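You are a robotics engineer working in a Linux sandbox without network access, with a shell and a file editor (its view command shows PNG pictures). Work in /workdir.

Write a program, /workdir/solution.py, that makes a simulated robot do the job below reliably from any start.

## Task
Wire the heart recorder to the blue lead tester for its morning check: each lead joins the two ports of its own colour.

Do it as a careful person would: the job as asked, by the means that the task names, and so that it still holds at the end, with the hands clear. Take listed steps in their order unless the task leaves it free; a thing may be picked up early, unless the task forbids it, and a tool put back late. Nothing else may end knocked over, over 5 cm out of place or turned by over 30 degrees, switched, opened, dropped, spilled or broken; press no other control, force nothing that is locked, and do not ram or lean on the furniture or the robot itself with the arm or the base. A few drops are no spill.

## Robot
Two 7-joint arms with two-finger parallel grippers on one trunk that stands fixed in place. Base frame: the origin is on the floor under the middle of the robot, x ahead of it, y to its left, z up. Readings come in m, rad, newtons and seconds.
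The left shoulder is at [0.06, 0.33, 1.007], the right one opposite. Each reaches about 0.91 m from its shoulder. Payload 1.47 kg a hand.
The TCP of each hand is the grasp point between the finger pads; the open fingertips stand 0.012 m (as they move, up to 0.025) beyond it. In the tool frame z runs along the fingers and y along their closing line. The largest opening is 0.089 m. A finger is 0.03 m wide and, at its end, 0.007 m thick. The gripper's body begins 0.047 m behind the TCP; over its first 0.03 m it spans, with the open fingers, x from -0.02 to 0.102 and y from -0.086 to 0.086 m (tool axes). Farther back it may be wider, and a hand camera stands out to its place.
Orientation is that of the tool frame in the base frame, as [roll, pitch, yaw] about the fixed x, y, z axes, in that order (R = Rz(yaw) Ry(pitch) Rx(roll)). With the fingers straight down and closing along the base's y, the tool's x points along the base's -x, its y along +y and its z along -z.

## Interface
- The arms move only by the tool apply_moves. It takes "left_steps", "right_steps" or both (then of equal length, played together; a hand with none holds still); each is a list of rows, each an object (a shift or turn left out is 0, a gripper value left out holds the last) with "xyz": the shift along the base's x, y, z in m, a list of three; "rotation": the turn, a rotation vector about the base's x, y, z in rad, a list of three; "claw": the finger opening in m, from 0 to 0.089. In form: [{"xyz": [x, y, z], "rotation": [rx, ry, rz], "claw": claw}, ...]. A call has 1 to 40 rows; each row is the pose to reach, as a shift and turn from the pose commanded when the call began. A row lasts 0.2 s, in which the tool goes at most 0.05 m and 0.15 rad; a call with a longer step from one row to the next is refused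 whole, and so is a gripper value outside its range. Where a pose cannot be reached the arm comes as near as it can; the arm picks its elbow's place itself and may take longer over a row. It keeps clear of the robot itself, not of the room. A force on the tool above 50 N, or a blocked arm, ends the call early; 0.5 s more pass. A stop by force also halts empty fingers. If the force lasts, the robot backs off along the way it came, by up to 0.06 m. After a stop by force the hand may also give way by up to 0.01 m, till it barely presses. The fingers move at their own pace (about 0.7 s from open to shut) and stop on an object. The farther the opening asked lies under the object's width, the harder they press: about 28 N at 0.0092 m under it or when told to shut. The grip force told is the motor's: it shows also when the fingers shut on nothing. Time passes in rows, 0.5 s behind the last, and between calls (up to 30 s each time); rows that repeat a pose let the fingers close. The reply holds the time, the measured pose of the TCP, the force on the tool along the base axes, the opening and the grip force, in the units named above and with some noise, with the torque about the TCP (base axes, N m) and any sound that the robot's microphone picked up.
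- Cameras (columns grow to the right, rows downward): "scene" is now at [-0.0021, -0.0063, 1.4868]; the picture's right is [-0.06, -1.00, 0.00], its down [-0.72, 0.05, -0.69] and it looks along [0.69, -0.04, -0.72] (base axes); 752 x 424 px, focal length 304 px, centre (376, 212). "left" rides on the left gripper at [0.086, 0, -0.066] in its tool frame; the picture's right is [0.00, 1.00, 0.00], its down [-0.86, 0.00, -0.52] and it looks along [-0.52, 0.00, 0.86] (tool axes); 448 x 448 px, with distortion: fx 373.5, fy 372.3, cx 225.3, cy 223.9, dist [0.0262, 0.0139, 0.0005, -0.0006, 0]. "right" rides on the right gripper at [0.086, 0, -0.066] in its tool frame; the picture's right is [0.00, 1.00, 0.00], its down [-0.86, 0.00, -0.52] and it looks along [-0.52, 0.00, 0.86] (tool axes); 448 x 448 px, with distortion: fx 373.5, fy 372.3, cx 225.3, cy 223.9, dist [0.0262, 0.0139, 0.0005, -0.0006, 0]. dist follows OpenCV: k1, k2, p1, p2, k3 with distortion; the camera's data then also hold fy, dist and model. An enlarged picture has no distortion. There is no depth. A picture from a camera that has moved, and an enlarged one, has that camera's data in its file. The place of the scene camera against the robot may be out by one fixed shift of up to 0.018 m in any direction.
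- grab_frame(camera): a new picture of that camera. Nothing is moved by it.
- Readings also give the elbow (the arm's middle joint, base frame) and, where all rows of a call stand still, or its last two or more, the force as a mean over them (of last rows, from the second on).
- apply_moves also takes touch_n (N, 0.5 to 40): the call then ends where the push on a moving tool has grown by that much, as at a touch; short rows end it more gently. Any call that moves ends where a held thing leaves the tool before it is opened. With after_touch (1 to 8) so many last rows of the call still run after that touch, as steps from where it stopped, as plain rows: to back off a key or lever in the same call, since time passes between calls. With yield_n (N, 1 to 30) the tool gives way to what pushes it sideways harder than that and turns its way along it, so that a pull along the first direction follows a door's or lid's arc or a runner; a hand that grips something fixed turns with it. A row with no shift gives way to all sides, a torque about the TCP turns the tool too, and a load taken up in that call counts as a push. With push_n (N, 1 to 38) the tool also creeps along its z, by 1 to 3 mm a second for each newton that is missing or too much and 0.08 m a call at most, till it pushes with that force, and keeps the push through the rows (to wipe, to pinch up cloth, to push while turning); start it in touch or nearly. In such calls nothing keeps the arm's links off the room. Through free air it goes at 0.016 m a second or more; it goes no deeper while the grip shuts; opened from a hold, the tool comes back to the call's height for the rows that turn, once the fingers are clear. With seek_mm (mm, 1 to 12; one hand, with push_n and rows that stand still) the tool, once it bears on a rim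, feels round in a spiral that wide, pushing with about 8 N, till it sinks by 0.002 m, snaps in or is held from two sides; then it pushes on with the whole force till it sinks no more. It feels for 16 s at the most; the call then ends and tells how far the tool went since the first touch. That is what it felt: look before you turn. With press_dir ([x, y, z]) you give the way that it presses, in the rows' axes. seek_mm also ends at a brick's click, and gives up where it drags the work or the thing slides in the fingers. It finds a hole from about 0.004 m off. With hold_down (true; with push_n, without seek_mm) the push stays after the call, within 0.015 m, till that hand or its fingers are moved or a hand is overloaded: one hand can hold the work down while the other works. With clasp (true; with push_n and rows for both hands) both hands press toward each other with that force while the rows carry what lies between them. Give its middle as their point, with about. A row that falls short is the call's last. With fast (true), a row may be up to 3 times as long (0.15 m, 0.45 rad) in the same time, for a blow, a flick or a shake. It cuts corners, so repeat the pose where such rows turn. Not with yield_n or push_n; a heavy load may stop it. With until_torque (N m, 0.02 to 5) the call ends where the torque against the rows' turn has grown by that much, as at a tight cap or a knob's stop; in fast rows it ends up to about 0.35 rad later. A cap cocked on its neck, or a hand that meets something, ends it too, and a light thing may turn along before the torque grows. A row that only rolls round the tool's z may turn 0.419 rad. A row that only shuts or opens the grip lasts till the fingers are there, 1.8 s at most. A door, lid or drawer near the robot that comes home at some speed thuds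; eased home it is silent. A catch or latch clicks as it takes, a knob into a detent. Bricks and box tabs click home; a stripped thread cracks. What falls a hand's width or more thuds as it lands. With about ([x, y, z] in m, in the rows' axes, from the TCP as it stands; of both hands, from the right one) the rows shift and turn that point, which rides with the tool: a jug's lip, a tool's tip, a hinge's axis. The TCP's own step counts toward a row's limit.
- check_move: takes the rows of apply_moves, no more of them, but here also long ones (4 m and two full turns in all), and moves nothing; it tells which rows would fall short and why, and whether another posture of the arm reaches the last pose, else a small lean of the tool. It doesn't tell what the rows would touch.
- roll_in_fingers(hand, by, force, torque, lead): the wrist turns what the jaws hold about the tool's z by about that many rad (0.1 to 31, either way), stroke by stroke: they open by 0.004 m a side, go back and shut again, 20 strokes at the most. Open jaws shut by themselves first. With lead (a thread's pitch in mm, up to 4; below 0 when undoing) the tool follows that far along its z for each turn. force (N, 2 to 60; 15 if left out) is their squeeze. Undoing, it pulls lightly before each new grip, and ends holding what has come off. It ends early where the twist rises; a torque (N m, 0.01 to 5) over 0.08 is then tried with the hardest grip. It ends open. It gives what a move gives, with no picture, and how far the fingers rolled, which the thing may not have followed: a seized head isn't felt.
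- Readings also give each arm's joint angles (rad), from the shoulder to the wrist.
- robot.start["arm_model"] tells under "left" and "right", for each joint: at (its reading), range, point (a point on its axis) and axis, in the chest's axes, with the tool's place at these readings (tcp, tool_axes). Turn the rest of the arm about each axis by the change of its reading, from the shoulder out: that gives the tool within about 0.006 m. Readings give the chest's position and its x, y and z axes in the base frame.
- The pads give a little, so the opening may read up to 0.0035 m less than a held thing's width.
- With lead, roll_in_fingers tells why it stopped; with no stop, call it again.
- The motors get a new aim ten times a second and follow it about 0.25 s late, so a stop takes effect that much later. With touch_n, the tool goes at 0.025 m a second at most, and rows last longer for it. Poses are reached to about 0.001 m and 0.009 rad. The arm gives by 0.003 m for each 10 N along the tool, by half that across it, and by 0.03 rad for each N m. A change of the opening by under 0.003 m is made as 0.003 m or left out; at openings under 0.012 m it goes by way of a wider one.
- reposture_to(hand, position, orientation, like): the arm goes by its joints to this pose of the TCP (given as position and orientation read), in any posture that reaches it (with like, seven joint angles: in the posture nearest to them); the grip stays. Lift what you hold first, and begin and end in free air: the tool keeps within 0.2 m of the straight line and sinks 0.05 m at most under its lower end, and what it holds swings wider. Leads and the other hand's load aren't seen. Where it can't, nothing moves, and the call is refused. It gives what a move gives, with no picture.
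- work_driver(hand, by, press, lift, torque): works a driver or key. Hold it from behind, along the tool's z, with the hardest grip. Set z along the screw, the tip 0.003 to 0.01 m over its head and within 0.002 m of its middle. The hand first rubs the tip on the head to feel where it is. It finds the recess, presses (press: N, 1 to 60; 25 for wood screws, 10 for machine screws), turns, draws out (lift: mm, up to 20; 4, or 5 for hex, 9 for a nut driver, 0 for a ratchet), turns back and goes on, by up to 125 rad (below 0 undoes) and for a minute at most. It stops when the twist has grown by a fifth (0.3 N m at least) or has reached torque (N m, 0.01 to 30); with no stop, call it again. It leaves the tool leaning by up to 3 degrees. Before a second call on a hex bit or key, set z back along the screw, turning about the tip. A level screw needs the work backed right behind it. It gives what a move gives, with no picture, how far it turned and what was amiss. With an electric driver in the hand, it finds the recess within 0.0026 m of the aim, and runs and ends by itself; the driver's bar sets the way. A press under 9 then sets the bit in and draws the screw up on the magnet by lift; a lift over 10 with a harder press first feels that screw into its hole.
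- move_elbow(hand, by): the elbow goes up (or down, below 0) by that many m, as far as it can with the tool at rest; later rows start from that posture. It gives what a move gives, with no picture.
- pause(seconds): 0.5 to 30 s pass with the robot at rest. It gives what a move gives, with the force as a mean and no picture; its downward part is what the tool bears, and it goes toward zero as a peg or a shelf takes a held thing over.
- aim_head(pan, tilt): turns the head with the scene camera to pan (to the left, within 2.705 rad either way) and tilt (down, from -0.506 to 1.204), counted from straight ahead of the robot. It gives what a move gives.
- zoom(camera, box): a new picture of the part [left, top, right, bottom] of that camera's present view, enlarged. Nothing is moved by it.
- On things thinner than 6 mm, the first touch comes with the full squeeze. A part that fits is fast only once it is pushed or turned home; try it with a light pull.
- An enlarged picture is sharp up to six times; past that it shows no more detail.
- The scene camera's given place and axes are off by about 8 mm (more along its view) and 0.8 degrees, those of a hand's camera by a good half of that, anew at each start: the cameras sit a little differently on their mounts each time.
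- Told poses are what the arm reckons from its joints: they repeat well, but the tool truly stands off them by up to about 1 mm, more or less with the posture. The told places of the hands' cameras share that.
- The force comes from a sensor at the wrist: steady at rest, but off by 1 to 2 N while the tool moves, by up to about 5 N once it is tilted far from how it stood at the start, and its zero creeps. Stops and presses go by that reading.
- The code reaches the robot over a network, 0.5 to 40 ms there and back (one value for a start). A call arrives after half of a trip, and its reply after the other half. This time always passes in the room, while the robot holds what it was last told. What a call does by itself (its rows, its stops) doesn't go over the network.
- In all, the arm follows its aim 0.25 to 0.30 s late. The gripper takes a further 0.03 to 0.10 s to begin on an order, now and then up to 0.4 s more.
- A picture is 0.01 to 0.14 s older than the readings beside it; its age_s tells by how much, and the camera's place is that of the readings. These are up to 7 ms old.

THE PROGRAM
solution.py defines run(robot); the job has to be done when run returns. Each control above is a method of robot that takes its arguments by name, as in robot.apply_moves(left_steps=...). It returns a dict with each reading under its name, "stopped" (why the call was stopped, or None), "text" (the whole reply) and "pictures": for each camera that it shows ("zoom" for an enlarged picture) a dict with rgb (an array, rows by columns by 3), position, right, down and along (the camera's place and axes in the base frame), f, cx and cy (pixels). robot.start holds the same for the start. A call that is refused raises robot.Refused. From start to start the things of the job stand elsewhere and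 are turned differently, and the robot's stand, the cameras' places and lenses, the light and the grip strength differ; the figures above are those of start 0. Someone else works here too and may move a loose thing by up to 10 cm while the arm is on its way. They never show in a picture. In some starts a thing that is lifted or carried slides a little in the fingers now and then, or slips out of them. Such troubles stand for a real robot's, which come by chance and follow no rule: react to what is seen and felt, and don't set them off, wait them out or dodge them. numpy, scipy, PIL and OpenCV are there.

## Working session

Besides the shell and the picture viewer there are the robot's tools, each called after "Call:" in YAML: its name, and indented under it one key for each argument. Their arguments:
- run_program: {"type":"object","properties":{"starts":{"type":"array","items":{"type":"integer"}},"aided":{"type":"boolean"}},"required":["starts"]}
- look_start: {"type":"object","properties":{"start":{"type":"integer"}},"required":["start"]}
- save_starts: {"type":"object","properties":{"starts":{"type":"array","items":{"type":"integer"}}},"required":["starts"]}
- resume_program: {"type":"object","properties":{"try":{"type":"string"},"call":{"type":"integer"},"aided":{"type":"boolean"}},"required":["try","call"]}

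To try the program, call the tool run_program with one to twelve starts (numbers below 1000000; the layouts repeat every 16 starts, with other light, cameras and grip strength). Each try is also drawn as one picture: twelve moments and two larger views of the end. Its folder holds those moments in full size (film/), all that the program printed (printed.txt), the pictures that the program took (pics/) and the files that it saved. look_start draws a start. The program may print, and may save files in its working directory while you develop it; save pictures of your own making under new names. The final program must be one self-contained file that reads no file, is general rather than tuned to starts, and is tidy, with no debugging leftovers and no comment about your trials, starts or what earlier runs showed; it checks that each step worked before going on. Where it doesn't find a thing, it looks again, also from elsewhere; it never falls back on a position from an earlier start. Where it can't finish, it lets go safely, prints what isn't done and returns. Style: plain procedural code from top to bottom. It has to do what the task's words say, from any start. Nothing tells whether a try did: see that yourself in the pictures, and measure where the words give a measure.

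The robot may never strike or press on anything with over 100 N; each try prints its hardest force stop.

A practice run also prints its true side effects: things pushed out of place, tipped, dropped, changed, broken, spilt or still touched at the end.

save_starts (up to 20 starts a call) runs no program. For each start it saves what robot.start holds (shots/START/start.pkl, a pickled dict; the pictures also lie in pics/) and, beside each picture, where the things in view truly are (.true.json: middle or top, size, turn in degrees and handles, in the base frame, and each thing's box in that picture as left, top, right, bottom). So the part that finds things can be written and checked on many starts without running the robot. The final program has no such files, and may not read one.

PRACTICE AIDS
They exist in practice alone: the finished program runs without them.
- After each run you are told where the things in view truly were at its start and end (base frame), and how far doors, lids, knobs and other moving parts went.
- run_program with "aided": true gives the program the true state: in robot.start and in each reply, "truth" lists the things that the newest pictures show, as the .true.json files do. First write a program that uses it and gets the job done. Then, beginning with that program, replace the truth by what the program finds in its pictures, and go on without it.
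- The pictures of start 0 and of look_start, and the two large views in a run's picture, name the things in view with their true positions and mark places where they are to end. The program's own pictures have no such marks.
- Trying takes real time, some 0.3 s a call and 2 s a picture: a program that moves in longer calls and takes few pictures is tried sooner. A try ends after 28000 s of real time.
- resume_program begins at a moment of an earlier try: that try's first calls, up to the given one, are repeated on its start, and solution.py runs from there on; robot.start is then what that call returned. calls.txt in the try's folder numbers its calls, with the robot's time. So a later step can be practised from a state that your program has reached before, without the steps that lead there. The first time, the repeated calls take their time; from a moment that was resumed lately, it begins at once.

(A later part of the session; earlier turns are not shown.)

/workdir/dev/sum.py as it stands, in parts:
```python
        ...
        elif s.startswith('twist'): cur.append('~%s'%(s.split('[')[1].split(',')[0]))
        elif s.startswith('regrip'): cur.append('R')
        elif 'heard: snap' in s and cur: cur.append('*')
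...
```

```bash
cd /workdir && sed -i "s/elif s.startswith('regrip'): cur.append('R')/elif s.startswith('> reseat'): cur=['RESEAT',s.split()[2]]\n        elif s.startswith('< reseat'): print('  ',*cur); cur=None\n        elif s.startswith('regrip'): cur.append('R')/" dev/sum.py && python3 dev/sum.py 039_start60; cut -c1-220 runs/039_start60/log.txt | sed -n 20,315p | grep -v "^ *pic" | head -300
```

```text
== 039_start60
     !! NOSNAP tester white push now 8.5
   white 0.558,-0.246  #7 s.81 h-91 tw0 c1/1 z0.3 firm g12.0 p1 f-0.1 >7.2 R OK
     !! high hop 3 True [0.6486, -0.1672, 0.8448]
   RESEAT #63 R >2.5 ~3.7 ~5.2 * ~7.2 ~8.1
   green 0.590,-0.280  #93 s.81 h-64 tw0 c0/0 z0.3 firm g12.4 p1 f0.6 >7.8 R >1.2 ~2.7 ~4.5 ~6.0 ~6.5 ~7.6 ~9.2 ~10.2 ~11.1 * ~11.8 ~12.5 OK
     END t=1268.0 calls=155 real=2031 cpu=15
     !! high hop 2 True [0.6127, 0.0082, 0.8548]
     !! #173 apply_moves [0.6501, 0.007, 0.7963] [1.9, -1.5, 0.2] 0.0124 None ['heard: pop']
     !! high hop 3 True [0.6027, 0.0084, 0.8448]
   RESEAT #187 R >8.5 * ~11.5 ~12.2
     !! high hop 3 True [0.6446, -0.2511, 0.8448]
     !! NOSNAP tester green push now 7.5
   RESEAT #221 R >2.8 ~3.7 ~4.1 ~5.6 ~6.1 ~7.6 ~8.2 ~8.7 ~9.2 ~9.5 ~9.7 ~10.0 ~10.7
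     !! high hop 3 True [0.6478, -0.2561, 0.8448]
     !! NOSNAP tester green push now 9.0
   RESEAT #259 R ~2.1 ~2.8 ~3.2 ~3.5 ~4.0 ~4.5 ~4.8 ~5.2 ~5.4 ~5.5 ~5.8 ~5.9 ~6.1 ~6.3
     !! high hop 3 True [0.6519, -0.2624, 0.8448]
     !! NOSNAP tester green push now 8.0
   RESEAT #298 R ~3.4 ~4.9 ~6.5 ~7.4 ~8.8 ~9.7 ~10.8 ~11.6
     !! high hop 3 True [0.653, -0.2636, 0.8448]
     !! NOSNAP tester green push now 9.5
   RESEAT #333 R >2.3 ~3.0 ~3.5 ~4.2 ~4.9 ~5.5 ~6.3 ~6.9 ~7.9 ~8.7 ~9.2 ~9.4 ~10.4 ~10.8 ~11.4
     !! TRACK moved [0.7454, -0.2046, 0.7821] {score:0.8134, middle:[0.7478, -0.2075, 0.7821], heading:0.0869, name:tester}
   RESEAT #374
   RESEAT #385
   RESEAT #396
     END t=2013.0 calls=407 real=3518 cpu=31
        haul [0.6486, -0.1672, 0.8251] -0.0479 F0 [-0.6, -0.3, 0.1] |  ho0.118 dj0.12 F[-0.6, -0.4, 0.2] |  ho0.101 dj0.24 F[-0.1, -0.6, 0.4] |  ho0.120 dj0.22 F[-0.7, -0.3, 0.9] |  ho0.092 dj0.61 F[0.1, -0.4, 0.6]
      < carry True
      = refit_panel [red, black, white] {score:0.8233, middle:[0.7364, -0.1926, 0.7821], heading:-0.0481, name:tester}
      = refit_panel [red, black, white] {score:0.8233, middle:[0.7365, -0.1924, 0.7821], heading:-0.0478, name:tester}
    < face_port True
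    > find_hole #30 t=983.0
      press 3.5 lim 6.0 -> [-0.1, -5.9, 0.4] -0.1:-3.3,0.0,0.1
      press 4.0 lim 2.9 -> [3.5, -0.6, 0.6] 2.5:-2.2,0.0,-0.8 3.5:-3.9,0.7,-1.9
    < find_hole -0.0001
    press 11.5 lim 5.9 -> [7.2, -0.8, 0.9] 4.0:-5.0,0.7,-1.7 5.7:-4.8,0.3,-1.6 7.2:-5.6,0.2,-1.3
    regrip [0] [0.7, -0.1, -8.8] push 8.5
    > push_home #44 t=1001.4
      press 6.0 lim 11.7 -> [1.7, -0.8, -8.1] 0.9:-2.8,-2.0,1.1 1.7:-6.6,-1.3,1.2
      > let_go #49 t=1008.1
        rise F0 [-0.1, -0.6, 0.6] |  ho0.054 dj0.35 F[0.2, -0.3, 0.6] |  ho0.052 dj0.05 F[0.1, -0.3, 0.6]
      < let_go None
    < push_home None
    !! NOSNAP tester white push now 8.5
  < plug_in True
    aim [-0.2358, 0.6798] joints [0.92, 0.39, -0.69, 2.06, -0.07, 0.12, 0.48]
< see_to_plug None
> survey #54 t=1017.6
< survey 3
> reseat #63 t=1028.9
  rise F0 [0.2, -0.4, 0.6] |  ho0.121 dj0.00 F[-0.1, -0.5, 0.7]
  !! high hop 3 True [0.6486, -0.1672, 0.8448]
  = refit_panel [red, green, black, white] {score:0.8233, middle:[0.7365, -0.1926, 0.7821], heading:-0.0481, name:tester}
  regrip [0] [1.8, -0.2, -8.5] push 8.5
  > push_home #71 t=1046.3
    press 8.5 lim 12.8 -> [2.5, 0.0, -7.9] 1.8:-3.9,0.0,0.6 2.5:-8.7,0.0,0.6
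    twist -> [3.7, -0.3, -8.1] [-7.5, 0.6, -0.1] 0.0124 False
    twist -> [5.2, -0.3, -7.9] [-7.6, 0.3, 0.2] 0.0124 False
    !! #78 apply_moves [0.7057, -0.1703, 0.7971] [-7.2, -0.1, 0.3] 0.0124 None ['heard: snap']
    twist -> [7.2, -0.2, -7.7] [-7.0, 0.1, -0.4] 0.0124 True
    twist -> [8.1, -0.2, -7.9] [-9.3, -0.0, -0.1] 0.0124 True
    > let_go #80 t=1086.6
      rise F0 [0.1, -0.1, 0.8] |  ho0.076 dj0.11 F[0.0, -0.1, 0.5] |  ho0.063 dj0.07 F[0.3, -0.2, 0.8]
    < let_go None
  < push_home None
< reseat None
> survey #84 t=1094.9
< survey 3
= loose_plugs [{colour:green, middle:[0.5898, -0.2803, 0.7461], heading:-1.1303, score:0.7623, radius:0.0060}]
= next_plug [{colour:green, middle:[0.5898, -0.2803, 0.7461], heading:-1.1303, score:0.7623, radius:0.0060}, False]
> see_to_plug #93 t=1105.5
  > look_closely {colour:green, middle:[0.5898, -0.2803, 0.7461], heading:-1.1303, score:0.7623, radius:0.0060} #93 t=1105.5
  < look_closely {colour:green, middle:[0.5907, -0.2805, 0.7461], heading:-1.1327, score:0.8108, radius:0.0060}
  > take_hold {position:[0.586, -0.2705, 0.7688], heading:-1.1327, lean:0.6981, opening:0.0190, pinch:[0.5879, -0.2745, 0.7401], radius:0.0060, backwards:False, clutter:0.0000, cost:0.0000} #96 t=1110.1
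    = touch_down 0.7404 d=0.0003
  < take_hold firm
    hang 0.0236 gap 0.0124
    joints [1.16, 0.77, -0.89, 2.1, -0.27, 0.51, 1.8]
  > plug_in #103 t=1124.5
    > face_port #103 t=1124.5
      > carry [0.6446, -0.2512, 0.8057] -0.0481 #103 t=1124.5
        haul [0.6446, -0.2512, 0.8251] -0.0481 F0 [-0.1, -0.3, 0.2] |  ho0.128 dj0.08 F[-0.1, -0.4, -0.1] |  ho0.106 dj0.63 F[-0.2, -0.1, 0.2] |  ho0.038 dj0.37 F[0.0, -0.4, -0.1]
      < carry True
      = refit_panel [red, green, white] {score:0.8233, middle:[0.7365, -0.1926, 0.7821], heading:-0.0474, name:tester}
      = refit_panel [red, green] {score:0.8233, middle:[0.7365, -0.1923, 0.7821], heading:-0.0468, name:tester}
    < face_port True
    > find_hole #114 t=1139.2
      press 3.5 lim 6.0 -> [0.6, -5.0, 0.3] 0.6:-3.7,-0.1,0.1
      press 4.0 lim 3.6 -> [4.2, -0.2, 0.8] 3.2:-1.8,-0.2,-0.7 3.3:-2.4,0.9,-2.0 4.2:-4.2,0.1,-0.7
    < find_hole 0.0006
    press 11.5 lim 6.6 -> [7.8, -0.4, 1.9] 5.0:-7.2,-0.1,0.5 5.5:-8.3,0.4,-1.0 7.8:-7.0,0.7,-1.5
    regrip [0] [0.6, -0.4, -8.3] push 8.5
    > push_home #129 t=1159.0
      press 8.5 lim 11.7 -> [1.2, -0.8, -8.3] 0.7:-3.8,-0.3,0.6 1.2:-8.9,-0.5,1.5
      twist -> [2.7, -0.5, -7.9] [-6.8, -0.7, -0.9] 0.0124 False
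      twist -> [4.5, -1.7, -7.9] [-7.0, -0.5, -0.6] 0.0124 False
      twist -> [6.0, -2.2, -8.1] [-9.9, -1.3, 0.6] 0.0124 False
      twist -> [6.5, -2.4, -8.1] [-8.8, -0.5, -0.1] 0.0124 False
      twist -> [7.6, -3.2, -7.9] [-9.5, -0.5, 1.0] 0.0124 False
      twist -> [9.2, -3.4, -7.9] [-9.2, -1.5, 0.0] 0.0124 False
      twist -> [10.2, -3.7, -7.9] [-9.6, -0.5, 0.8] 0.0124 False
      twist -> [11.1, -4.0, -7.5] [-9.1, 0.1, -0.4] 0.0124 False
      !! #142 apply_moves [0.7062, -0.2578, 0.798] [-7.4, -0.4, 1.0] 0.0124 None ['heard: snap']
      twist -> [11.8, -3.8, -7.7] [-7.8, -0.5, 0.4] 0.0124 True
      twist -> [12.5, -4.0, -7.6] [-9.1, -0.2, 0.0] 0.0124 True
      > let_go #144 t=1251.2
        rise F0 [0.5, -0.2, 0.7] |  ho0.015 dj0.06 F[-0.1, 0.0, 0.5] |  ho0.006 dj0.01 F[0.3, -0.3, 0.2]
      < let_go None
    < push_home None
  < plug_in True
    aim [-0.214, 0.7311] joints [0.63, 0.32, -0.52, 2.12, 0.02, 0.05, 0.22]
< see_to_plug None
> survey #148 t=1259.5
< survey 3
END t=1268.0 calls=155 real=2031 cpu=15
rise F0 [0.5, 0.0, 0.5]
!! high hop 2 True [0.6127, 0.0082, 0.8548]
pull [8.1, -0.2, -9.0] -2.401199074917646 0.0124
pull [8.1, -0.2, -9.0] -5.4753251528251905 0.0124
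pull [8.1, -0.2, -9.0] -6.686871705513141 0.0124
pull [8.0, -0.3, -8.9] -8.55194399234862 0.0124
pull [7.8, -0.6, -8.7] -10.099458380025947 0.0124
pull [7.7, -0.6, -8.6] -10.78139208432923 0.0124
pull [6.4, -0.7, -8.7] -10.468989116829027 0.0124
pull [5.5, -0.4, -8.6] -10.82030818440311 0.0124
pull [4.2, -0.7, -8.6] -10.808129217454065 0.0124
pull [-0.2, -0.5, -8.3] -4.38865583105026 0.0124
!! #173 apply_moves [0.6501, 0.007, 0.7963] [1.9, -1.5, 0.2] 0.0124 None ['heard: pop']
pull [-2.6, -0.5, -8.5] -2.2174115455967573 0.0124
> let_go #174 t=1297.2
  rise F0 [0.3, -0.4, 0.6] |  ho0.134 dj0.12 F[0.2, -0.7, -0.1] |  ho0.109 dj0.32 F[-0.1, -0.4, 0.3]
< let_go None
> survey #180 t=1306.7
< survey 3
> reseat #187 t=1313.4
  rise F0 [0.2, 0.0, 0.6] |  ho0.071 dj0.05 F[0.0, -0.7, 0.3]
  !! high hop 3 True [0.6027, 0.0084, 0.8448]
  = refit_panel [red, green, black, white] {score:0.8125, middle:[0.6924, 0.0277, 0.7821], heading:-0.0190, name:recorder}
  regrip [0] [1.8, 0.1, -7.9] push 11.5
  > push_home #195 t=1330.5
    press 11.5 lim 12.8 -> [8.5, -0.8, -6.5] 2.2:-2.6,-0.9,-0.3 3.0:-3.5,0.1,-1.6 4.7:-4.3,-0.1,-1.3 5.2:-6.1,-0.6,-0.3 5.3:-10.1,-1.6,1.0 7.3:-7.9,0.6,-1.3 7.7:-9.7,0.0,-1.1 8.5:-11.0,-0.5,-0.6
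    !! #206 apply_moves [0.6645, 0.0063, 0.7989] [-7.3, 0.8, -0.3] 0.0124 None ['heard: snap']
    twist -> [11.5, -1.0, -5.9] [-7.9, 0.7, -0.7] 0.0124 True
    twist -> [12.2, -1.2, -5.9] [-11.4, -0.7, 0.3] 0.0124 True
    > let_go #208 t=1360.9
      rise F0 [0.5, -0.5, 0.3] |  ho0.124 dj0.22 F[0.0, 0.1, 0.2] |  ho0.119 dj0.19 F[0.3, -0.4, 0.5]
    < let_go None
  < push_home None
< reseat None
> survey #214 t=1371.5
< survey 3
> reseat #221 t=1378.6
  rise F0 [0.2, -0.6, 1.1] |  ho-0.003 dj0.04 F[0.2, 0.4, 0.6]
  !! high hop 3 True [0.6446, -0.2511, 0.8448]
  = refit_panel [red, green, white] {score:0.8233, middle:[0.7388, -0.1959, 0.7821], heading:-0.0315, name:tester}
  regrip [0] [2.9, 0.4, -7.8] push 8.5
  > push_home #229 t=1396.0
    press 8.5 lim 13.7 -> [2.8, -0.6, -8.0] 2.7:-4.4,-1.4,0.2 2.8:-7.7,-0.5,0.2 2.8:-9.6,0.3,0.6
    twist -> [3.7, -1.1, -8.1] [-8.8, -0.0, -0.1] 0.012 False
    twist -> [4.1, -1.1, -8.2] [-8.8, -0.5, -0.2] 0.012 False
    twist -> [5.6, -1.9, -8.1] [-9.1, -0.6, 0.1] 0.012 False
    twist -> [6.1, -2.3, -8.5] [-9.1, -0.6, -0.2] 0.012 False
    twist -> [7.6, -2.7, -8.5] [-8.8, -1.1, -0.5] 0.0124 False
    twist -> [8.2, -3.2, -8.7] [-10.2, -1.1, 1.1] 0.0124 False
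    twist -> [8.7, -3.6, -8.8] [-11.5, -1.4, 0.6] 0.0124 False
    twist -> [9.2, -3.5, -8.8] [-9.8, -0.3, 0.3] 0.0124 False
    twist -> [9.5, -3.6, -8.8] [-12.1, -0.2, 1.7] 0.0124 False
    twist -> [9.7, -3.5, -8.7] [-9.7, -0.4, 0.7] 0.0124 False
    twist -> [10.0, -4.0, -9.0] [-9.9, -0.8, 0.8] 0.0124 False
    twist -> [10.7, -4.8, -8.9] [-9.6, -0.6, 0.6] 0.0124 False
    > let_go #247 t=1506.7
      rise F0 [0.5, -0.4, 0.6] |  ho0.007 dj0.15 F[0.4, -0.2, 0.5] |  ho-0.005 dj0.07 F[0.1, -0.5, 0.5]
    < let_go None
  < push_home None
  !! NOSNAP tester green push now 7.5
< reseat None
> survey #252 t=1516.1
< survey 3
> reseat #259 t=1524.5
  rise F0 [0.3, -0.2, 0.2] |  ho0.102 dj0.01 F[0.5, -0.4, 0.4]
  !! high hop 3 True [0.6478, -0.2561, 0.8448]
  = refit_panel [red, green, white] {score:0.8233, middle:[0.7413, -0.2, 0.7821], heading:-0.0063, name:tester}
  regrip [0] [1.4, 0.0, -8.6] push 7.5
  > push_home #267 t=1540.9
    press 7.5 lim 12.4 -> [1.5, 0.0, -8.2] 1.5:-3.8,0.2,0.6 1.5:-7.5,0.3,1.0
    twist -> [2.1, -0.7, -8.1] [-9.3, -0.4, 0.4] 0.0124 False
    twist -> [2.8, -0.6, -8.1] [-9.2, -0.1, 0.4] 0.0124 False
    twist -> [3.2, -0.5, -8.4] [-9.6, -0.1, 0.1] 0.0124 False
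    twist -> [3.5, -0.3, -8.4] [-7.4, -0.5, -0.7] 0.0124 False
    twist -> [4.0, -0.7, -8.7] [-9.4, -0.3, 0.3] 0.0124 False
    twist -> [4.5, -0.6, -9.0] [-9.9, 0.1, 1.4] 0.0124 False
    twist -> [4.8, -0.5, -9.0] [-10.5, -0.4, 1.6] 0.0124 False
    twist -> [5.2, -0.7, -8.7] [-9.4, 0.0, 0.2] 0.0124 False
    twist -> [5.4, -0.5, -8.8] [-10.8, -0.7, 1.5] 0.0124 False
    twist -> [5.5, -0.5, -8.8] [-8.3, 0.1, 0.3] 0.0124 False
    twist -> [5.8, -0.3, -8.9] [-10.2, -0.7, 1.4] 0.0124 False
    twist -> [5.9, -0.3, -8.9] [-10.7, -0.6, 1.7] 0.0124 False
    twist -> [6.1, -0.4, -8.9] [-10.5, -0.0, 2.0] 0.0124 False
    twist -> [6.3, -0.3, -8.5] [-9.3, -0.4, 0.5] 0.0124 False
    > let_go #286 t=1667.8
      rise F0 [0.0, -0.1, 0.5] |  ho0.002 dj0.16 F[0.0, -0.4, 0.5] |  ho-0.006 dj0.09 F[0.5, -0.1, 0.2]
    < let_go None
  < push_home None
  !! NOSNAP tester green push now 9.0
< reseat None
> survey #291 t=1677.1
< survey 3
> reseat #298 t=1685.7
  rise F0 [0.5, -0.4, 0.5] |  ho0.061 dj0.04 F[0.5, 0.0, 0.6]
  !! high hop 3 True [0.6519, -0.2624, 0.8448]
  = refit_panel [red, green, white] {score:0.8233, middle:[0.7416, -0.2, 0.7821], heading:0.0065, name:tester}
  regrip [0] [2.1, -0.1, -8.4] push 9.0
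  > push_home #307 t=1704.4
    press 9.0 lim 13.1 -> [2.2, -0.4, -8.0] 2.1:-3.9,-0.5,0.7 2.2:-9.6,-0.0,1.6
    twist -> [3.4, -1.4, -8.0] [-6.6, -0.3, -0.6] 0.012 False
    twist -> [4.9, -2.1, -8.0] [-8.5, -0.6, -0.9] 0.012 False
    twist -> [6.5, -2.5, -8.3] [-9.4, -0.8, -0.0] 0.0124 False
    twist -> [7.4, -3.1, -8.5] [-9.9, -1.0, 0.9] 0.0124 False
    twist -> [8.8, -3.6, -8.8] [-9.5, -0.8, 0.4] 0.0124 False
    twist -> [9.7, -4.0, -8.5] [-9.1, -1.1, -0.5] 0.0124 False
    twist -> [10.8, -4.7, -8.6] [-10.0, -1.1, 1.2] 0.0124 False
    twist -> [11.6, -5.0, -8.4] [-9.0, -0.5, -0.6] 0.0124 False
    > let_go #320 t=1779.4
      rise F0 [0.3, -0.1, 1.0] |  ho-0.011 dj0.20 F[0.5, -0.2, 0.5] |  ho-0.009 dj0.10 F[-0.1, -0.5, 0.6]
    < let_go None
  < push_home None
  !! NOSNAP tester green push now 8.0
< reseat None
> survey #325 t=1788.7
< survey 3
> reseat #333 t=1798.1
  rise F0 [0.3, -0.1, 1.1] |  ho0.059 dj0.03 F[0.4, -0.1, 0.8]
  !! high hop 3 True [0.653, -0.2636, 0.8448]
  = refit_panel [red, white] {score:0.8233, middle:[0.7454, -0.2046, 0.7821], heading:0.0175, name:tester}
  regrip [0] [2.1, 0.3, -8.0] push 8.0
  > push_home #342 t=1818.9
    press 8.0 lim 13.1 -> [2.3, -0.5, -7.5] 2.1:-4.4,-0.9,1.5 2.3:-9.6,-0.2,1.3
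    twist -> [3.0, -1.1, -7.9] [-8.8, -0.5, -0.2] 0.0124 False
    twist -> [3.5, -1.0, -8.1] [-8.8, -1.3, 0.2] 0.0124 False
    twist -> [4.2, -0.9, -8.1] [-10.5, -0.3, 0.8] 0.0124 False
    twist -> [4.9, -1.2, -8.3] [-7.9, 0.2, -0.1] 0.0124 False
    twist -> [5.5, -1.3, -8.3] [-8.1, -0.2, 0.1] 0.0124 False
    twist -> [6.3, -1.2, -8.5] [-10.4, -0.2, 1.0] 0.0124 False
    twist -> [6.9, -1.1, -8.5] [-8.4, -0.4, 0.3] 0.0124 False
    twist -> [7.9, -1.6, -8.3] [-10.6, -0.5, 1.3] 0.0124 False
    twist -> [8.7, -1.9, -8.5] [-8.6, -0.4, 0.5] 0.0124 False
    twist -> [9.2, -2.3, -8.4] [-11.0, -0.5, 1.0] 0.0124 False
    twist -> [9.4, -2.2, -8.3] [-8.6, -0.8, 0.4] 0.0124 False
    twist -> [10.4, -2.5, -8.4] [-8.7, -1.3, 0.7] 0.0124 False
    twist -> [10.8, -2.8, -8.5] [-10.8, -0.6, 1.6] 0.0124 False
    twist -> [11.4, -3.3, -8.3] [-10.5, -0.5, 1.6] 0.0124 False
    > let_go #361 t=1945.7
      rise F0 [0.1, -0.9, 1.0] |  ho-0.016 dj0.28 F[0.2, -0.3, 0.6] |  ho-0.004 dj0.02 F[0.0, -0.8, 0.6]
    < let_go None
  < push_home None
  !! NOSNAP tester green push now 9.5
< reseat None
> survey #366 t=1955.6
  = refit_panel [red, green, black, white, red, green, black, white] {score:0.8134, middle:[0.7478, -0.2075, 0.7821], heading:0.0869, name:tester}
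  !! TRACK moved [0.7454, -0.2046, 0.7821] {score:0.8134, middle:[0.7478, -0.2075, 0.7821], heading:0.0869, name:tester}
< survey 3
> reseat #374 t=1965.1
< reseat None
> survey #377 t=1971.7
< survey 3
> reseat #385 t=1981.9
< reseat None
> survey #388 t=1986.9
< survey 3
> reseat #396 t=1997.1
< reseat None
> survey #399 t=2002.0
< survey 3
END t=2013.0 calls=407 real=3518 cpu=31
```

```bash
cd /workdir && cat src/50_plugs.py; grep -h "^END" runs/038*/log.txt runs/037*/log.txt; nproc
```

```text
# ---------------------------------------------------------------- finding the plugs

def device_box(panel):
    """An origin, level axes and the two corners of the device in them."""
    low = np.array([0, -panel["size"][1] / 2, -PORT_HEIGHT])
    return panel["middle"], level_axes(panel["heading"]), low, low + panel["size"]


def obstacles(job):
    """The boxes of the devices and of the plugs in their ports."""
    return [device_box(panel) for panel in job["panels"]] + [
        (port_place(panel, colour), level_axes(panel["heading"]), np.array([-0.05, -0.007, -0.007]), np.array([0, 0.007, 0.007]))
        for panel in job["panels"] for colour in panel["plugged"]]


def lead_shares(colours, bare, step):
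    """How much of each lead's colour a map shows, against the bench's own colour at the bare places around."""
    weights = np.where(bare, 1, 1e-4).astype(np.float32)[..., None].repeat(3, -1)
    around = cv2.GaussianBlur(colours * weights, None, 0.012 / step) / cv2.GaussianBlur(weights, None, 0.012 / step)
    coarse = cv2.resize(np.where(bare[..., None], colours, around), None, fx=step / 0.003, fy=step / 0.003, interpolation=cv2.INTER_AREA)
    ground = cv2.resize(cv2.medianBlur((coarse * 45).astype(np.uint8), 17) / np.float32(45), bare.shape[::-1])
    red, green, blue = np.moveaxis(colours - ground, -1, 0)
    plain = np.clip(1.4 - 3 * np.abs(red - green), 0, 1)
    shares = [(red - green - 0.1) / 0.5, (green - red - 0.1) / 0.5,
              plain * np.minimum((-blue - 0.03) / 0.12, (0.8 * blue - red - 0.15) / 0.2),
              plain * np.minimum((blue + 0.08) / 0.12, (1.1 * blue - red - 0.02) / 0.15)]
    return np.clip(np.stack(shares, -1), 0, 1).astype(np.float32)


def bench_map(job, view, middle, reach, step):
    """The bench from above, at the height of a lying plug: how much of each lead's colour it shows where."""
    origin = np.r_[middle[:2], job["bench"] + PLUG_RADIUS]
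    points = grid(origin, steps([1, 0, 0], reach[0], step), steps([0, 1, 0], reach[1], step))
    colours = colours_at(job, view, points)
    pixels = project(job["mount"], view, points)
    behind_fingers = (pixels[..., 1] > 280) & (np.abs(pixels[..., 0] - view["centre"][0]) > 120)
    hidden = (behind_fingers | np.isnan(colours[..., 0])).astype(np.uint8)
    for place, axes, low, high in obstacles(job):
        corners = place + np.array(list(itertools.product(*zip(low, high)))) @ axes.T
        outline = cv2.convexHull(project(job["mount"], view, corners).astype(np.int32))
        shape = cv2.fillConvexPoly(np.zeros(view["log"].shape[:2], np.uint8), outline, 1)
        hidden |= cv2.remap(shape, pixels.astype(np.float32), None, cv2.INTER_NEAREST)
    seen = hidden == 0
    seen[[0, -1]] = seen[:, [0, -1]] = False
    shares = lead_shares(np.nan_to_num(colours), seen, step)
    covered = cv2.dilate(shares[..., :3].max(-1), np.ones((round(0.007 / step),) * 2)) > 0.5
    shares = lead_shares(np.nan_to_num(colours), seen & ~covered, step) * seen[..., None]
    return {"view": view, "points": points, "step": step, "seen": seen, "shares": shares,
            "clutter": np.where(seen[..., None], shares, np.float32(0.2))}


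def colours_on(bench, points):
    """How much of each lead's colour lies at a 2-D array of points; what wasn't seen counts a little."""
    cells = ((points - bench["points"][0, 0])[..., 1::-1] / bench["step"]).astype(np.float32)
    return cv2.remap(bench["clutter"], cells, None, cv2.INTER_LINEAR, borderValue=(0.2,) * len(COLOURS))


def clutter_at(bench, points, own=None):
    return colours_on(bench, points)[..., [colour != own for colour in COLOURS]].max(-1)


def patch_masks(patches, heading, step):
    """A mask for each of these patches about a point of a map, turned to a heading."""
    ahead, left, _ = level_axes(heading).T
    points = grid(0, steps([1, 0, 0], 0.036, step), steps([0, 1, 0], 0.036, step))
    along, across = points @ ahead, points @ left
    rear, front, right, left = np.array(patches).T[..., None, None] / 1000
    depth = np.minimum.reduce([along - rear, front - along, across - right, left - across])
    inside = np.clip(depth / step + 0.5, 0, 1).astype(np.float32)
    return inside / inside.sum((1, 2), keepdims=True)


def find_shapes(bench, colours, fills, leaves, count):
    """Things on a map of the bench that fill some patches and leave others bare: colour, middle, heading and a score up to 1."""
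    headings = np.radians(np.arange(-180, 180, 5))
    parts = [(patch_masks(fills, heading, bench["step"]), patch_masks(leaves, heading, bench["step"])) for heading in headings]
    found = []
    for colour in colours:
        share = bench["shares"][..., COLOURS.index(colour)]
        fits = np.array([cv2.filter2D(share, -1, filled.mean(0) - bare.mean(0)) for filled, bare in parts])
        for _ in range(count):
            turn, i, j = np.unravel_index(fits.argmax(), fits.shape)
            if fits.max() < 0.15:
                break
            distance = np.linalg.norm(bench["points"] - bench["points"][i, j], axis=-1)
            turns = (turn + np.arange(-3, 4)) % len(headings)
            weights = np.maximum(fits[turns][:, distance < 0.004] / fits.max() - 0.8, 0)
            weights /= weights.sum()
            patch = cv2.getRectSubPix(share, parts[0][0].shape[1:], (float(j), float(i)))
            filled, bare = (np.tensordot(masks, patch, 2) for masks in parts[turn])
            found.append({"colour": colour, "middle": weights.sum(0) @ bench["points"][distance < 0.004],
                          "heading": headings[turn] + weights.sum(1) @ np.radians(np.arange(-15, 16, 5)),
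                          "score": (filled.min() - bare.max()) / (0.3 + 0.7 * filled.max()), "bench": bench})
            if not bench["seen"][distance < 0.019].all():
                found[-1]["score"] /= 2
            fits[:, distance < 0.02] = 0
    return [thing for thing in found if thing["score"] > 0.1]


def find_plugs(bench, colours):
    """The plugs on a map of the bench, each with the middle of its body and the heading of its pin."""
    return [dict(plug, radius=PLUG_RADIUS, span=0) for plug in find_shapes(bench, colours, PLUG_FILLS, PLUG_LEAVES, 6)]


def find_stretches(bench, colour):
    """The clear, straight stretches of a lead's cable on a map."""
    return [stretch for stretch in find_shapes(bench, [colour], CABLE_FILLS, CABLE_LEAVES, 20) if stretch["score"] > 0.45]


def trace_cable(bench, plug):
    """Follow a plug's cable over a map, straight across crossings: its points and headings, by their span from the plug."""
    point, heading = plug["middle"] - 0.02 * level_axes(plug["heading"])[:, 0], plug["heading"]
    turns, trace, gaps = np.radians(np.arange(-36, 37, 3)), {}, 0
    for span in np.arange(0.025, 0.18, 0.005):
        ways = -np.array([level_axes(heading + turn)[:, 0] for turn in turns])
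        shares = colours_on(bench, point + ways[:, None] * np.linspace(0.003, 0.015, 7)[:, None])[..., COLOURS.index(plug["colour"])]
        best = np.argmax(shares.mean(1) - 0.25 * np.abs(turns))
        gaps = gaps + 1 if shares[best].mean() < 0.22 else 0
        if gaps > 3:
            break
        point, heading = point + 0.005 * ways[best], heading + turns[best]
        trace[span] = point, heading
    return trace


def stretches_behind(job, bench, plug):
    """The clear stretches of this plug's cable, each heading for it and placed as it lies, lower than a plug.

    One that can't be traced from the plug counts as far from it, and as heading away from the lead's root.
    Just in front of that root the cable hangs in the air.
    """
    trace, stretches = trace_cable(bench, plug), []
    for stretch in find_stretches(bench, plug["colour"]):
        sight = stretch["middle"] - bench["view"]["position"]
        middle = stretch["middle"] + sight * (CABLE_RADIUS - PLUG_RADIUS) / sight[2]
        away = middle - lead_root(job, plug["colour"])
        span, heading = 0.17 + np.linalg.norm(middle - plug["middle"]) / 2, np.arctan2(away[1], away[0])
        for traced, (point, way) in trace.items():
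            if np.linalg.norm(point - stretch["middle"]) < 0.005 and abs(np.cos(way - stretch["heading"])) > 0.8:
                span, heading = traced, way
        if (span in trace or np.linalg.norm(away[:2] + [0.06, 0]) > 0.05) and span < 0.27 and middle[0] > job["edge"] + 0.008:
            heading = stretch["heading"] + np.pi * (np.cos(heading - stretch["heading"]) < 0)
            stretches.append(dict(stretch, middle=middle, heading=heading, radius=CABLE_RADIUS, span=span))
    return stretches


def sits_in_port(job, views, panel, colour):
    """Whether the plug of this colour stands out of its port. Where these views don't show it, look from nearer."""
    port, axes = port_place(panel, colour), level_axes(panel["heading"])
    ahead, left, _ = axes.T
    outline = [(side * PLUG_RADIUS * left - back * ahead, side * left) for side in (-1, 1) for back in (0.012, 0.017, 0.022, 0.027)]
    centres = grid(port, steps(ahead, 0.004, 0.002), steps(left, 0.006, 0.001))
    nearer = (take_view(job) for aside in (0, 0.06, -0.06) if travel(job, port + axes @ [-0.10, aside, 0.14], panel["heading"]))
    return any(outline_scores(job, view, centres, outline, 0.002)[..., COLOURS.index(colour)].max() > 0.55
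               for view in itertools.chain(views, nearer))


def front_edge(job, benches):
    """How far ahead the bench begins: the first change of colour that runs right across, coming from the devices."""
    points = grid(np.r_[between_panels(job)[:2] - [0.2, 0], job["bench"]], steps([-1, 0, 0], 0.1, 0.002), steps([0, 1, 0], 0.2, 0.004))
    rows = np.ma.median(np.ma.masked_invalid(np.hstack([colours_at(job, bench["view"], points) for bench in benches])), axis=1)
    rows = median_filter(rows.filled(0), (15, 1), mode="nearest")[rows.count(axis=1) > 0]
    changes = np.linalg.norm(rows[5:] - rows[:-5], axis=1)
    return points[4 + np.argmax(changes > 0.45 * changes.max()), 0, 0]


def between_panels(job):
    return np.mean([panel["middle"] for panel in job["panels"]], axis=0)


def survey(job, stations):
    """Look down on the bench in front of the devices, from each station. Follows the devices and gives a map for each picture."""
    set_claw(job, WIDE_OPEN)
    middle = np.r_[between_panels(job)[:2], job["bench"]]
    places = sorted((middle + station for station in stations), key=lambda place: np.linalg.norm(place - tool_pose(job)[0]))
    views = [take_view(job) for place in places if any(travel(job, place + shift, 0) for shift in ([0, 0, 0], [0.02, 0.04, 0]))]
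    for panel in job["panels"] if views else []:
        track_panel(job, views, panel)
    return [bench_map(job, view, view["position"] + [0.08, 0, 0], (0.16, 0.24), 0.0015) for view in views]


def open_panels(job, colour):
    return [panel for panel in job["panels"] if colour not in panel["plugged"]]


def pointed_at(plug):
    """How far to the left a plug points."""
    return plug["middle"][1] + 0.15 * np.sin(plug["heading"])


def panel_for(job, plug):
    """The device for this end of a lead, of those that still lack its colour: the one that it points to more than the other end."""
    ends = [pointed_at(end) for end in job["plugs"] if end["colour"] == plug["colour"] and end["score"] > 0.35]
    divide = np.mean(ends) if len(ends) == 2 else between_panels(job)[1]
    return open_panels(job, plug["colour"])[0 if pointed_at(plug) > divide else -1]


def lead_root(job, colour):
    """The port that holds this lead, or else the place between the devices."""
    return next((port_place(panel, colour) for panel in job["panels"] if colour in panel["plugged"]), between_panels(job))


def loose_plugs(job, benches):
    """The likeliest plugs on these maps, no more of a colour than it has open ports."""
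    colours = [colour for colour in COLOURS if open_panels(job, colour)]
    plugs = []
    for plug in sorted((plug for bench in benches for plug in find_plugs(bench, colours)), key=lambda plug: -plug["score"]):
        alike = [other for other in plugs if other["colour"] == plug["colour"]]
        if (plug["score"] > 0.2 and len(alike) < len(open_panels(job, plug["colour"]))
                and np.linalg.norm(plug["middle"] - lead_root(job, plug["colour"])) < LEAD_LENGTH
                and all(np.linalg.norm(other["middle"] - plug["middle"]) > 0.025 for other in alike)):
            plugs.append(plug)
    return plugs


def look_closely(job, plug):
    """Find a plug again from just above it, trying several sides against glare. None if it isn't there."""
    heading = np.clip(plug["heading"], -np.pi / 2, np.pi / 2)
    best = {"score": 0.25}
    for shift in ((-0.035, 0, 0.125), (0.02, 0, 0.125), (-0.035, 0.06, 0.135), (-0.035, -0.06, 0.135)):
        if not travel(job, plug["middle"] + level_axes(heading) @ shift, heading):
            continue
        bench = bench_map(job, take_view(job), plug["middle"], (0.09, 0.09), 0.001)
        best = max([best] + find_plugs(bench, [plug["colour"]]), key=lambda found: found["score"])
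        if best["score"] > 0.45:
            break
    return best if "middle" in best else None
END t=1138.7 calls=600 real=2352 cpu=74
END t=1231.7 calls=658 real=2402 cpu=96
END t=2901.7 calls=1693 real=4639 cpu=397
END t=1056.3 calls=568 real=2097 cpu=68
END t=1128.3 calls=592 real=2136 cpu=78
END t=2287.8 calls=1303 real=3650 cpu=367
END t=1313.3 calls=230 real=3064 cpu=27
2
```

```bash
cd /workdir && cat src/60_grasp.py
```

```text
# ---------------------------------------------------------------- taking a plug up and laying it down

def distance_to(box, points):
    """How far these points stay from a box, coming from above."""
    place, axes, low, high = box
    local = (points - place) @ axes
    return np.linalg.norm(np.maximum(np.maximum(low - local, 0) * [1, 1, 0], local - high), axis=1).min()


def clearance(job, points):
    return min(distance_to(box, points) for box in obstacles(job))


def tries_at(job, place, reach=0.012):
    """How often a go at this place, or at each of these, has come to nothing."""
    return sum(np.linalg.norm((place - tried)[..., :2], axis=-1) < reach for tried in job["tried"])


def plan_grasp(job, thing, twist, lean):
    """A grasp of a plug or of a stretch of cable, with the hand turned by `twist` against it.

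    The cost grows with all that is in the way; from 100 on, the hand doesn't fit.
    """
    heading = (thing["heading"] + twist + np.pi) % (2 * np.pi) - np.pi
    axis, beside, _ = level_axes(thing["heading"]).T
    ahead, left, _ = level_axes(heading).T
    radius, backwards = thing["radius"], np.cos(twist) < 0
    square = radius == PLUG_RADIUS and np.cos(twist) > 0.9 and lean == LEAN
    pinch = np.r_[thing["middle"][:2], job["bench"]] - square * PINCH_BACK * axis
    position = pinch - leaning(heading, lean) @ FINGER_CORNER
    opening = 2 * (radius / abs(np.cos(twist)) + 2 * radius * abs(np.tan(twist)) + 0.0035)
    room = clearance(job, position + hand_points(opening) @ leaning(heading, lean).T)
    flat = 0.01 * (lean == STEEP_LEAN)
    ground = grid(pinch + flat * ahead, steps(ahead, 0.007 + flat, 0.001), steps(left, opening / 2 + 0.008, 0.001))
    under_fingers = np.abs((ground - pinch) @ beside) > radius + 0.002
    clutter = np.maximum(clutter_at(thing["bench"], ground, thing["colour"])[under_fingers] - 0.3, 0).sum() / 8
    cost = (min(clutter, 8 + clutter / 4) + 5 * abs(np.sin(twist)) + 6 * (not square) + 14 * backwards + 2 * (lean != LEAN)
            + 150 * thing["span"] + 15 * min(tries_at(job, pinch), 3) + 300 * max(0, 0.012 - room) + 100 * (room < 0.003))
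    return {"position": position, "heading": heading, "lean": lean, "opening": opening, "pinch": pinch, "radius": radius,
            "span": thing["span"], "backwards": backwards, "square": square, "clutter": clutter, "cost": cost}


def square_grasps(job, plug):
    return [plan_grasp(job, plug, twist, LEAN) for twist in SQUARE_TWISTS]


def all_grasps(job, thing):
    """Grasps from behind and from the front; a plug may also be taken steeply."""
    leans = [LEAN, LOW_LEAN] + [STEEP_LEAN] * (thing["radius"] == PLUG_RADIUS)
    return [plan_grasp(job, thing, twist + turn, lean) for twist in TWISTS for turn in (0, np.pi) for lean in leans]


def cable_grasps(job, benches, plug):
    """Grasps on the cable behind a plug; those on a coarser map cost more."""
    return [dict(grasp, cost=grasp["cost"] + 4000 * bench["step"])
            for bench in benches for stretch in stretches_behind(job, bench, plug) for grasp in all_grasps(job, stretch)]


def best_grasp(job, grasps):
    """The cheapest of these grasps that fits and is within the arm's reach, or None."""
    for grasp in sorted(grasps, key=lambda grasp: grasp["cost"])[:60]:
        if grasp["cost"] < 100 and can_sink_to(job, grasp["position"], grasp["heading"], grasp["lean"]):
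            return grasp
    return None


def finger_reach(opening):
    """How far the fingers reach along the tool's z, less than when they hold a plug: they draw back as they open."""
    return -0.013 * (opening ** 2 - (2 * PLUG_RADIUS) ** 2) / WIDE_OPEN ** 2


def touch_down(job, depth):
    """Sink slowly till the fingers touch. Gives the height of their tips, or None if nothing was felt."""
    if nudge(job, -depth * UP, step=0.0015, touch_n=2.5):
        return None
    position, tool = tool_pose(job)
    return position[2] + tool[2] @ (FINGER_CORNER + [0, 0, finger_reach(held_width(job))])


def bare_places(job, benches):
    """Places for the hand to touch the bench at, the barest first: clear of the devices, in reach and well apart."""
    spots = [(clutter_at(bench, grid(spot, steps([1, 0, 0], 0.012, 0.001), steps([0, 1, 0], 0.018, 0.001))).sum(), spot)
             for panel in job["panels"] for bench in benches
             for spot in grid(panel["middle"] - level_axes(panel["heading"])[:, 0] * 0.09, steps([1, 0, 0], 0.04, 0.01),
                              steps([0, 1, 0], 0.06, 0.01)).reshape(-1, 3)]
    places = []
    for _, spot in sorted(spots, key=lambda entry: entry[0])[:300]:
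        place = np.r_[spot[:2], job["bench"] + FINGER_DROP]
        if (len(places) < 5 and all(np.linalg.norm(place - other) > 0.035 for other in places)
                and clearance(job, place + hand_points(0.02) @ leaning(0).T) > 0.02 and can_sink_to(job, place, 0)):
            places.append(place)
    return places


def feel_bench(job, benches):
    """Touch the bench till two places agree on its height. All that the camera saw stands higher or lower by what this shows."""
    set_claw(job, 2 * PLUG_RADIUS)
    heights = []
    for place in bare_places(job, benches):
        if travel(job, place + HOVER * UP, 0):
            height = touch_down(job, 0.04) if nudge(job, (0.02 - HOVER) * UP, touch_n=3) else None
            nudge(job, HOVER * UP)
            heights = sorted(heights + [height] * (height is not None))
        if len(heights) > 1 and heights[1] - heights[0] < 0.0015:
            break
    else:
        return False
    lift = np.mean(heights[:2]) - job["bench"]
    job["bench"] += lift
    job["mount"][:3] += lift * UP @ benches[0]["view"]["axes"]
    for panel in job["panels"]:
        panel["middle"][2] += lift
    return True


def held_width(job):
    return job["reply"]["right_finger_gap"]


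def take_hold(job, grasp):
    """Pinch a plug or a cable where it lies. Gives "firm" for a hold fit to plug with, "loose" for a lesser one, or None."""
    axes = leaning(grasp["heading"], grasp["lean"])
    set_claw(job, grasp["opening"])
    if not travel(job, grasp["position"] + HOVER * UP, grasp["heading"], grasp["lean"]):
        return None
    if not glide(job, grasp["position"] + 0.018 * UP, axes, touch_n=4):
        return None
    glide(job, grasp["position"] + 0.016 * UP, axes, rest=1)
    height = touch_down(job, 0.022)
    if height is None or height > job["bench"] + 0.009:
        return None
    on_bench = height < job["bench"] + 0.002
    nudge(job, (finger_reach(grasp["opening"]) * axes[2, 2] + 0.0008) * UP)
    set_claw(job, 0)
    job["hang"] = tool_pose(job)[0][2] - height - PLUG_RADIUS
    if on_bench and grasp["radius"] == PLUG_RADIUS and held_width(job) > PLUG_WIDTHS[1]:
        on_bench = False
        set_claw(job, grasp["opening"])
        nudge(job, 0.0035 * UP)
        set_claw(job, 0)
    if held_width(job) < max(EMPTY_GAP, 2 * grasp["radius"] - 0.006):
        return None
    return "firm" if on_bench and grasp["square"] and holds_plug(job) else "loose"


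def holds_plug(job):
    return PLUG_WIDTHS[0] < held_width(job) < PLUG_WIDTHS[1]


def let_go(job):
    """Open a little, draw the fingers out from under any cable and rise high enough to feel that none hangs on them."""
    set_claw(job, max(held_width(job), 2 * PLUG_RADIUS) + 0.008)
    nudge(job, tool_pose(job)[1] @ [0.005, 0, -0.031], touch_n=TAUT)
    for _ in range(3):
        if rise(job):
            return
        set_claw(job, 0.008)
        nudge(job, -0.03 * UP, touch_n=TAUT)
        nudge(job, -0.05 * tool_pose(job)[1][:, 2], touch_n=TAUT)
    raise RuntimeError("a lead hangs on the hand")


def carry(job, position, heading):
    """Draw what is held out from under any cable, lift it clear of all in the way and take it to above a pose. Tells if it got there."""
    (here, tool), start, width = tool_pose(job), hand_heading(job), held_width(job)
    body = np.vstack([hand_points(2 * PLUG_RADIUS), steps([1, 0, 0], 0.045, 0.005) @ leaning(0) - FINGER_DROP * UP @ leaning(0)])
    for height in job["bench"] + np.array([0.085, 0.10, SAFE_HEIGHT]):
        path = [np.r_[(here + part * (position - here))[:2], height] + body @ leaning(start + part * (heading - start)).T
                for part in np.linspace(0, 1, 9)]
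        if clearance(job, np.vstack(path)) > 0.012:
            break
    back = 0.002 * UP - 0.016 * level_axes(start)[:, 0]
    if here[2] < job["bench"] + FINGER_DROP + 0.01 and clearance(job, here + back + hand_points(width) @ tool.T) > 0.003:
        nudge(job, back, touch_n=TAUT)
    return (nudge(job, (height - tool_pose(job)[0][2]) * UP, step=0.01, touch_n=TAUT) and held_width(job) > width / 2
            and haul(job, np.r_[position[:2], height], heading) and held_width(job) > width / 2)


def spot_costs(job, benches, plug, spots, heading):
    """How bad each spot is for this plug to lie on: among cables, with its own cable over another plug, or tried before."""
    axis, beside, _ = level_axes(heading).T
    ground = spots[:, None] + grid(-PINCH_BACK * axis, steps(axis, 0.02, 0.002), steps(beside, 0.02, 0.002)).reshape(-1, 3)
    costs = 30 * np.min([clutter_at(bench, ground, plug["colour"]).mean(1) for bench in benches], axis=0)
    trail = spots[:, None] + steps(axis, 0.07, 0.01) - 0.04 * axis
    for other in job["plugs"]:
        if other["colour"] != plug["colour"]:
            costs += 3 * np.clip(2 - np.linalg.norm(trail - other["middle"], axis=-1).min(1) / 0.015, 0, 1)
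    return costs + 2 * tries_at(job, spots - PINCH_BACK * axis, 0.02)


def lay_choices(job, benches, plug, grasp):
    """Where to lay the held end of a lead, the best first: on a bare spot, a little outward of its port.

    Gives each as the plug's spot and heading, and as the hand's place and heading.
    """
    panel = panel_for(job, plug)
    side, (ahead, left, _) = outward(job, panel), level_axes(panel["heading"]).T
    origin = np.r_[panel["middle"][:2], job["bench"] + PLUG_RADIUS]
    goal = max(side * (plug["middle"] - origin) @ left + 0.02, side * (port_place(panel, plug["colour"]) - origin) @ left + 0.045)
    spots = grid(origin - 0.11 * ahead + 0.03 * side * left, steps(ahead, 0.045, 0.0075), steps(left, 0.11, 0.01)).reshape(-1, 3)
    detours = 15 * np.abs(side * (spots - origin) @ left - goal) + 5 * np.abs((spots - plug["middle"]) @ ahead)
    choices = []
    for turn, awkward in ((40, 0), (65, 0), (90, 0), (15, 2), (105, 2), (120, 4)):
        heading = panel["heading"] + side * np.radians(turn)
        hand = heading - side * np.pi * grasp["backwards"]
        pinches = spots - grasp["span"] * level_axes(heading)[:, 0] - PLUG_RADIUS * UP
        strain = np.maximum(np.linalg.norm(pinches - lead_root(job, plug["colour"]), axis=1) + grasp["span"] - SLACK_SPAN, 0)
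        costs = spot_costs(job, benches, plug, spots, heading) + detours + 80 * strain + awkward + 0.5 * abs(hand - grasp["heading"])
        for cost, spot, pinch, place in zip(costs, spots, pinches, pinches - leaning(hand) @ FINGER_CORNER):
            if spot[0] > job["edge"] + 0.035 and pinch[0] > job["edge"] + 0.02:
                choices.append((cost, spot, heading, place, hand))
    return [choice[1:] for choice in sorted(choices, key=lambda choice: choice[0])]


def lay_down(job, benches, plug, grasp):
    """Lay the held end of a lead where the hand gets to now, and can take its plug squarely afterwards."""
    out_of_reach = []
    for spot, heading, position, hand in lay_choices(job, benches, plug, grasp):
        if any(way == heading and np.linalg.norm(place - spot) < 0.018 for place, way in out_of_reach):
            continue
        later = np.r_[spot[:2], job["bench"] + FINGER_DROP] - BODY_AHEAD * level_axes(heading)[:, 0]
        if all(clearance(job, place + hand_points(0.02) @ leaning(way).T) > 0.015 for place, way in ((position, hand), (later, heading))):
            if can_sink_to(job, position, hand) and can_sink_to(job, later, heading):
                carry(job, position, hand)
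                break
            out_of_reach.append((spot, heading))
    put_down(job)


def draw_along(job, plug, grasp):
    """Draw a cable that is held far from its plug away from there and to the front, without stretching it from its root."""
    root, pinch = lead_root(job, plug["colour"]), grasp["pinch"]
    pinches = grid(pinch, steps([1, 0, 0], 0.14, 0.02), steps([0, 1, 0], 0.14, 0.02)).reshape(-1, 3)
    pinches = pinches[(pinches[:, 0] > job["edge"] + 0.025) & (pinches[:, 0] < between_panels(job)[0] - 0.08)]
    pulls = np.linalg.norm(pinches - plug["middle"], axis=1) - np.linalg.norm(pinch - plug["middle"])
    strain = np.maximum(np.linalg.norm(pinches - root, axis=1) - max(SLACK_SPAN - grasp["span"], np.linalg.norm(pinch - root)), 0)
    costs = np.abs(pulls - 0.09) + 5 * strain + 0.4 * pinches[:, 0]
    for goal, hand in itertools.product(pinches[np.argsort(costs)[:30]], (grasp["heading"], grasp["heading"] / 3)):
        position = goal - leaning(hand) @ FINGER_CORNER
        if clearance(job, position + hand_points(0.02) @ leaning(hand).T) > 0.015 and can_sink_to(job, position, hand):
            carry(job, position, hand)
            break
    put_down(job)


def put_down(job):
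    """Sink till what is held or the fingers rest on something, and let go."""
    here, tool = tool_pose(job)
    place = off_wall(job, np.r_[here[:2], job["bench"] + FINGER_DROP], tool)
    if held_width(job) > EMPTY_GAP and place is not None:
        if glide(job, place + 0.015 * UP, tool, step=0.004, touch_n=4):
            touch_down(job, 0.016)
        nudge(job, 0.001 * UP)
    let_go(job)
```

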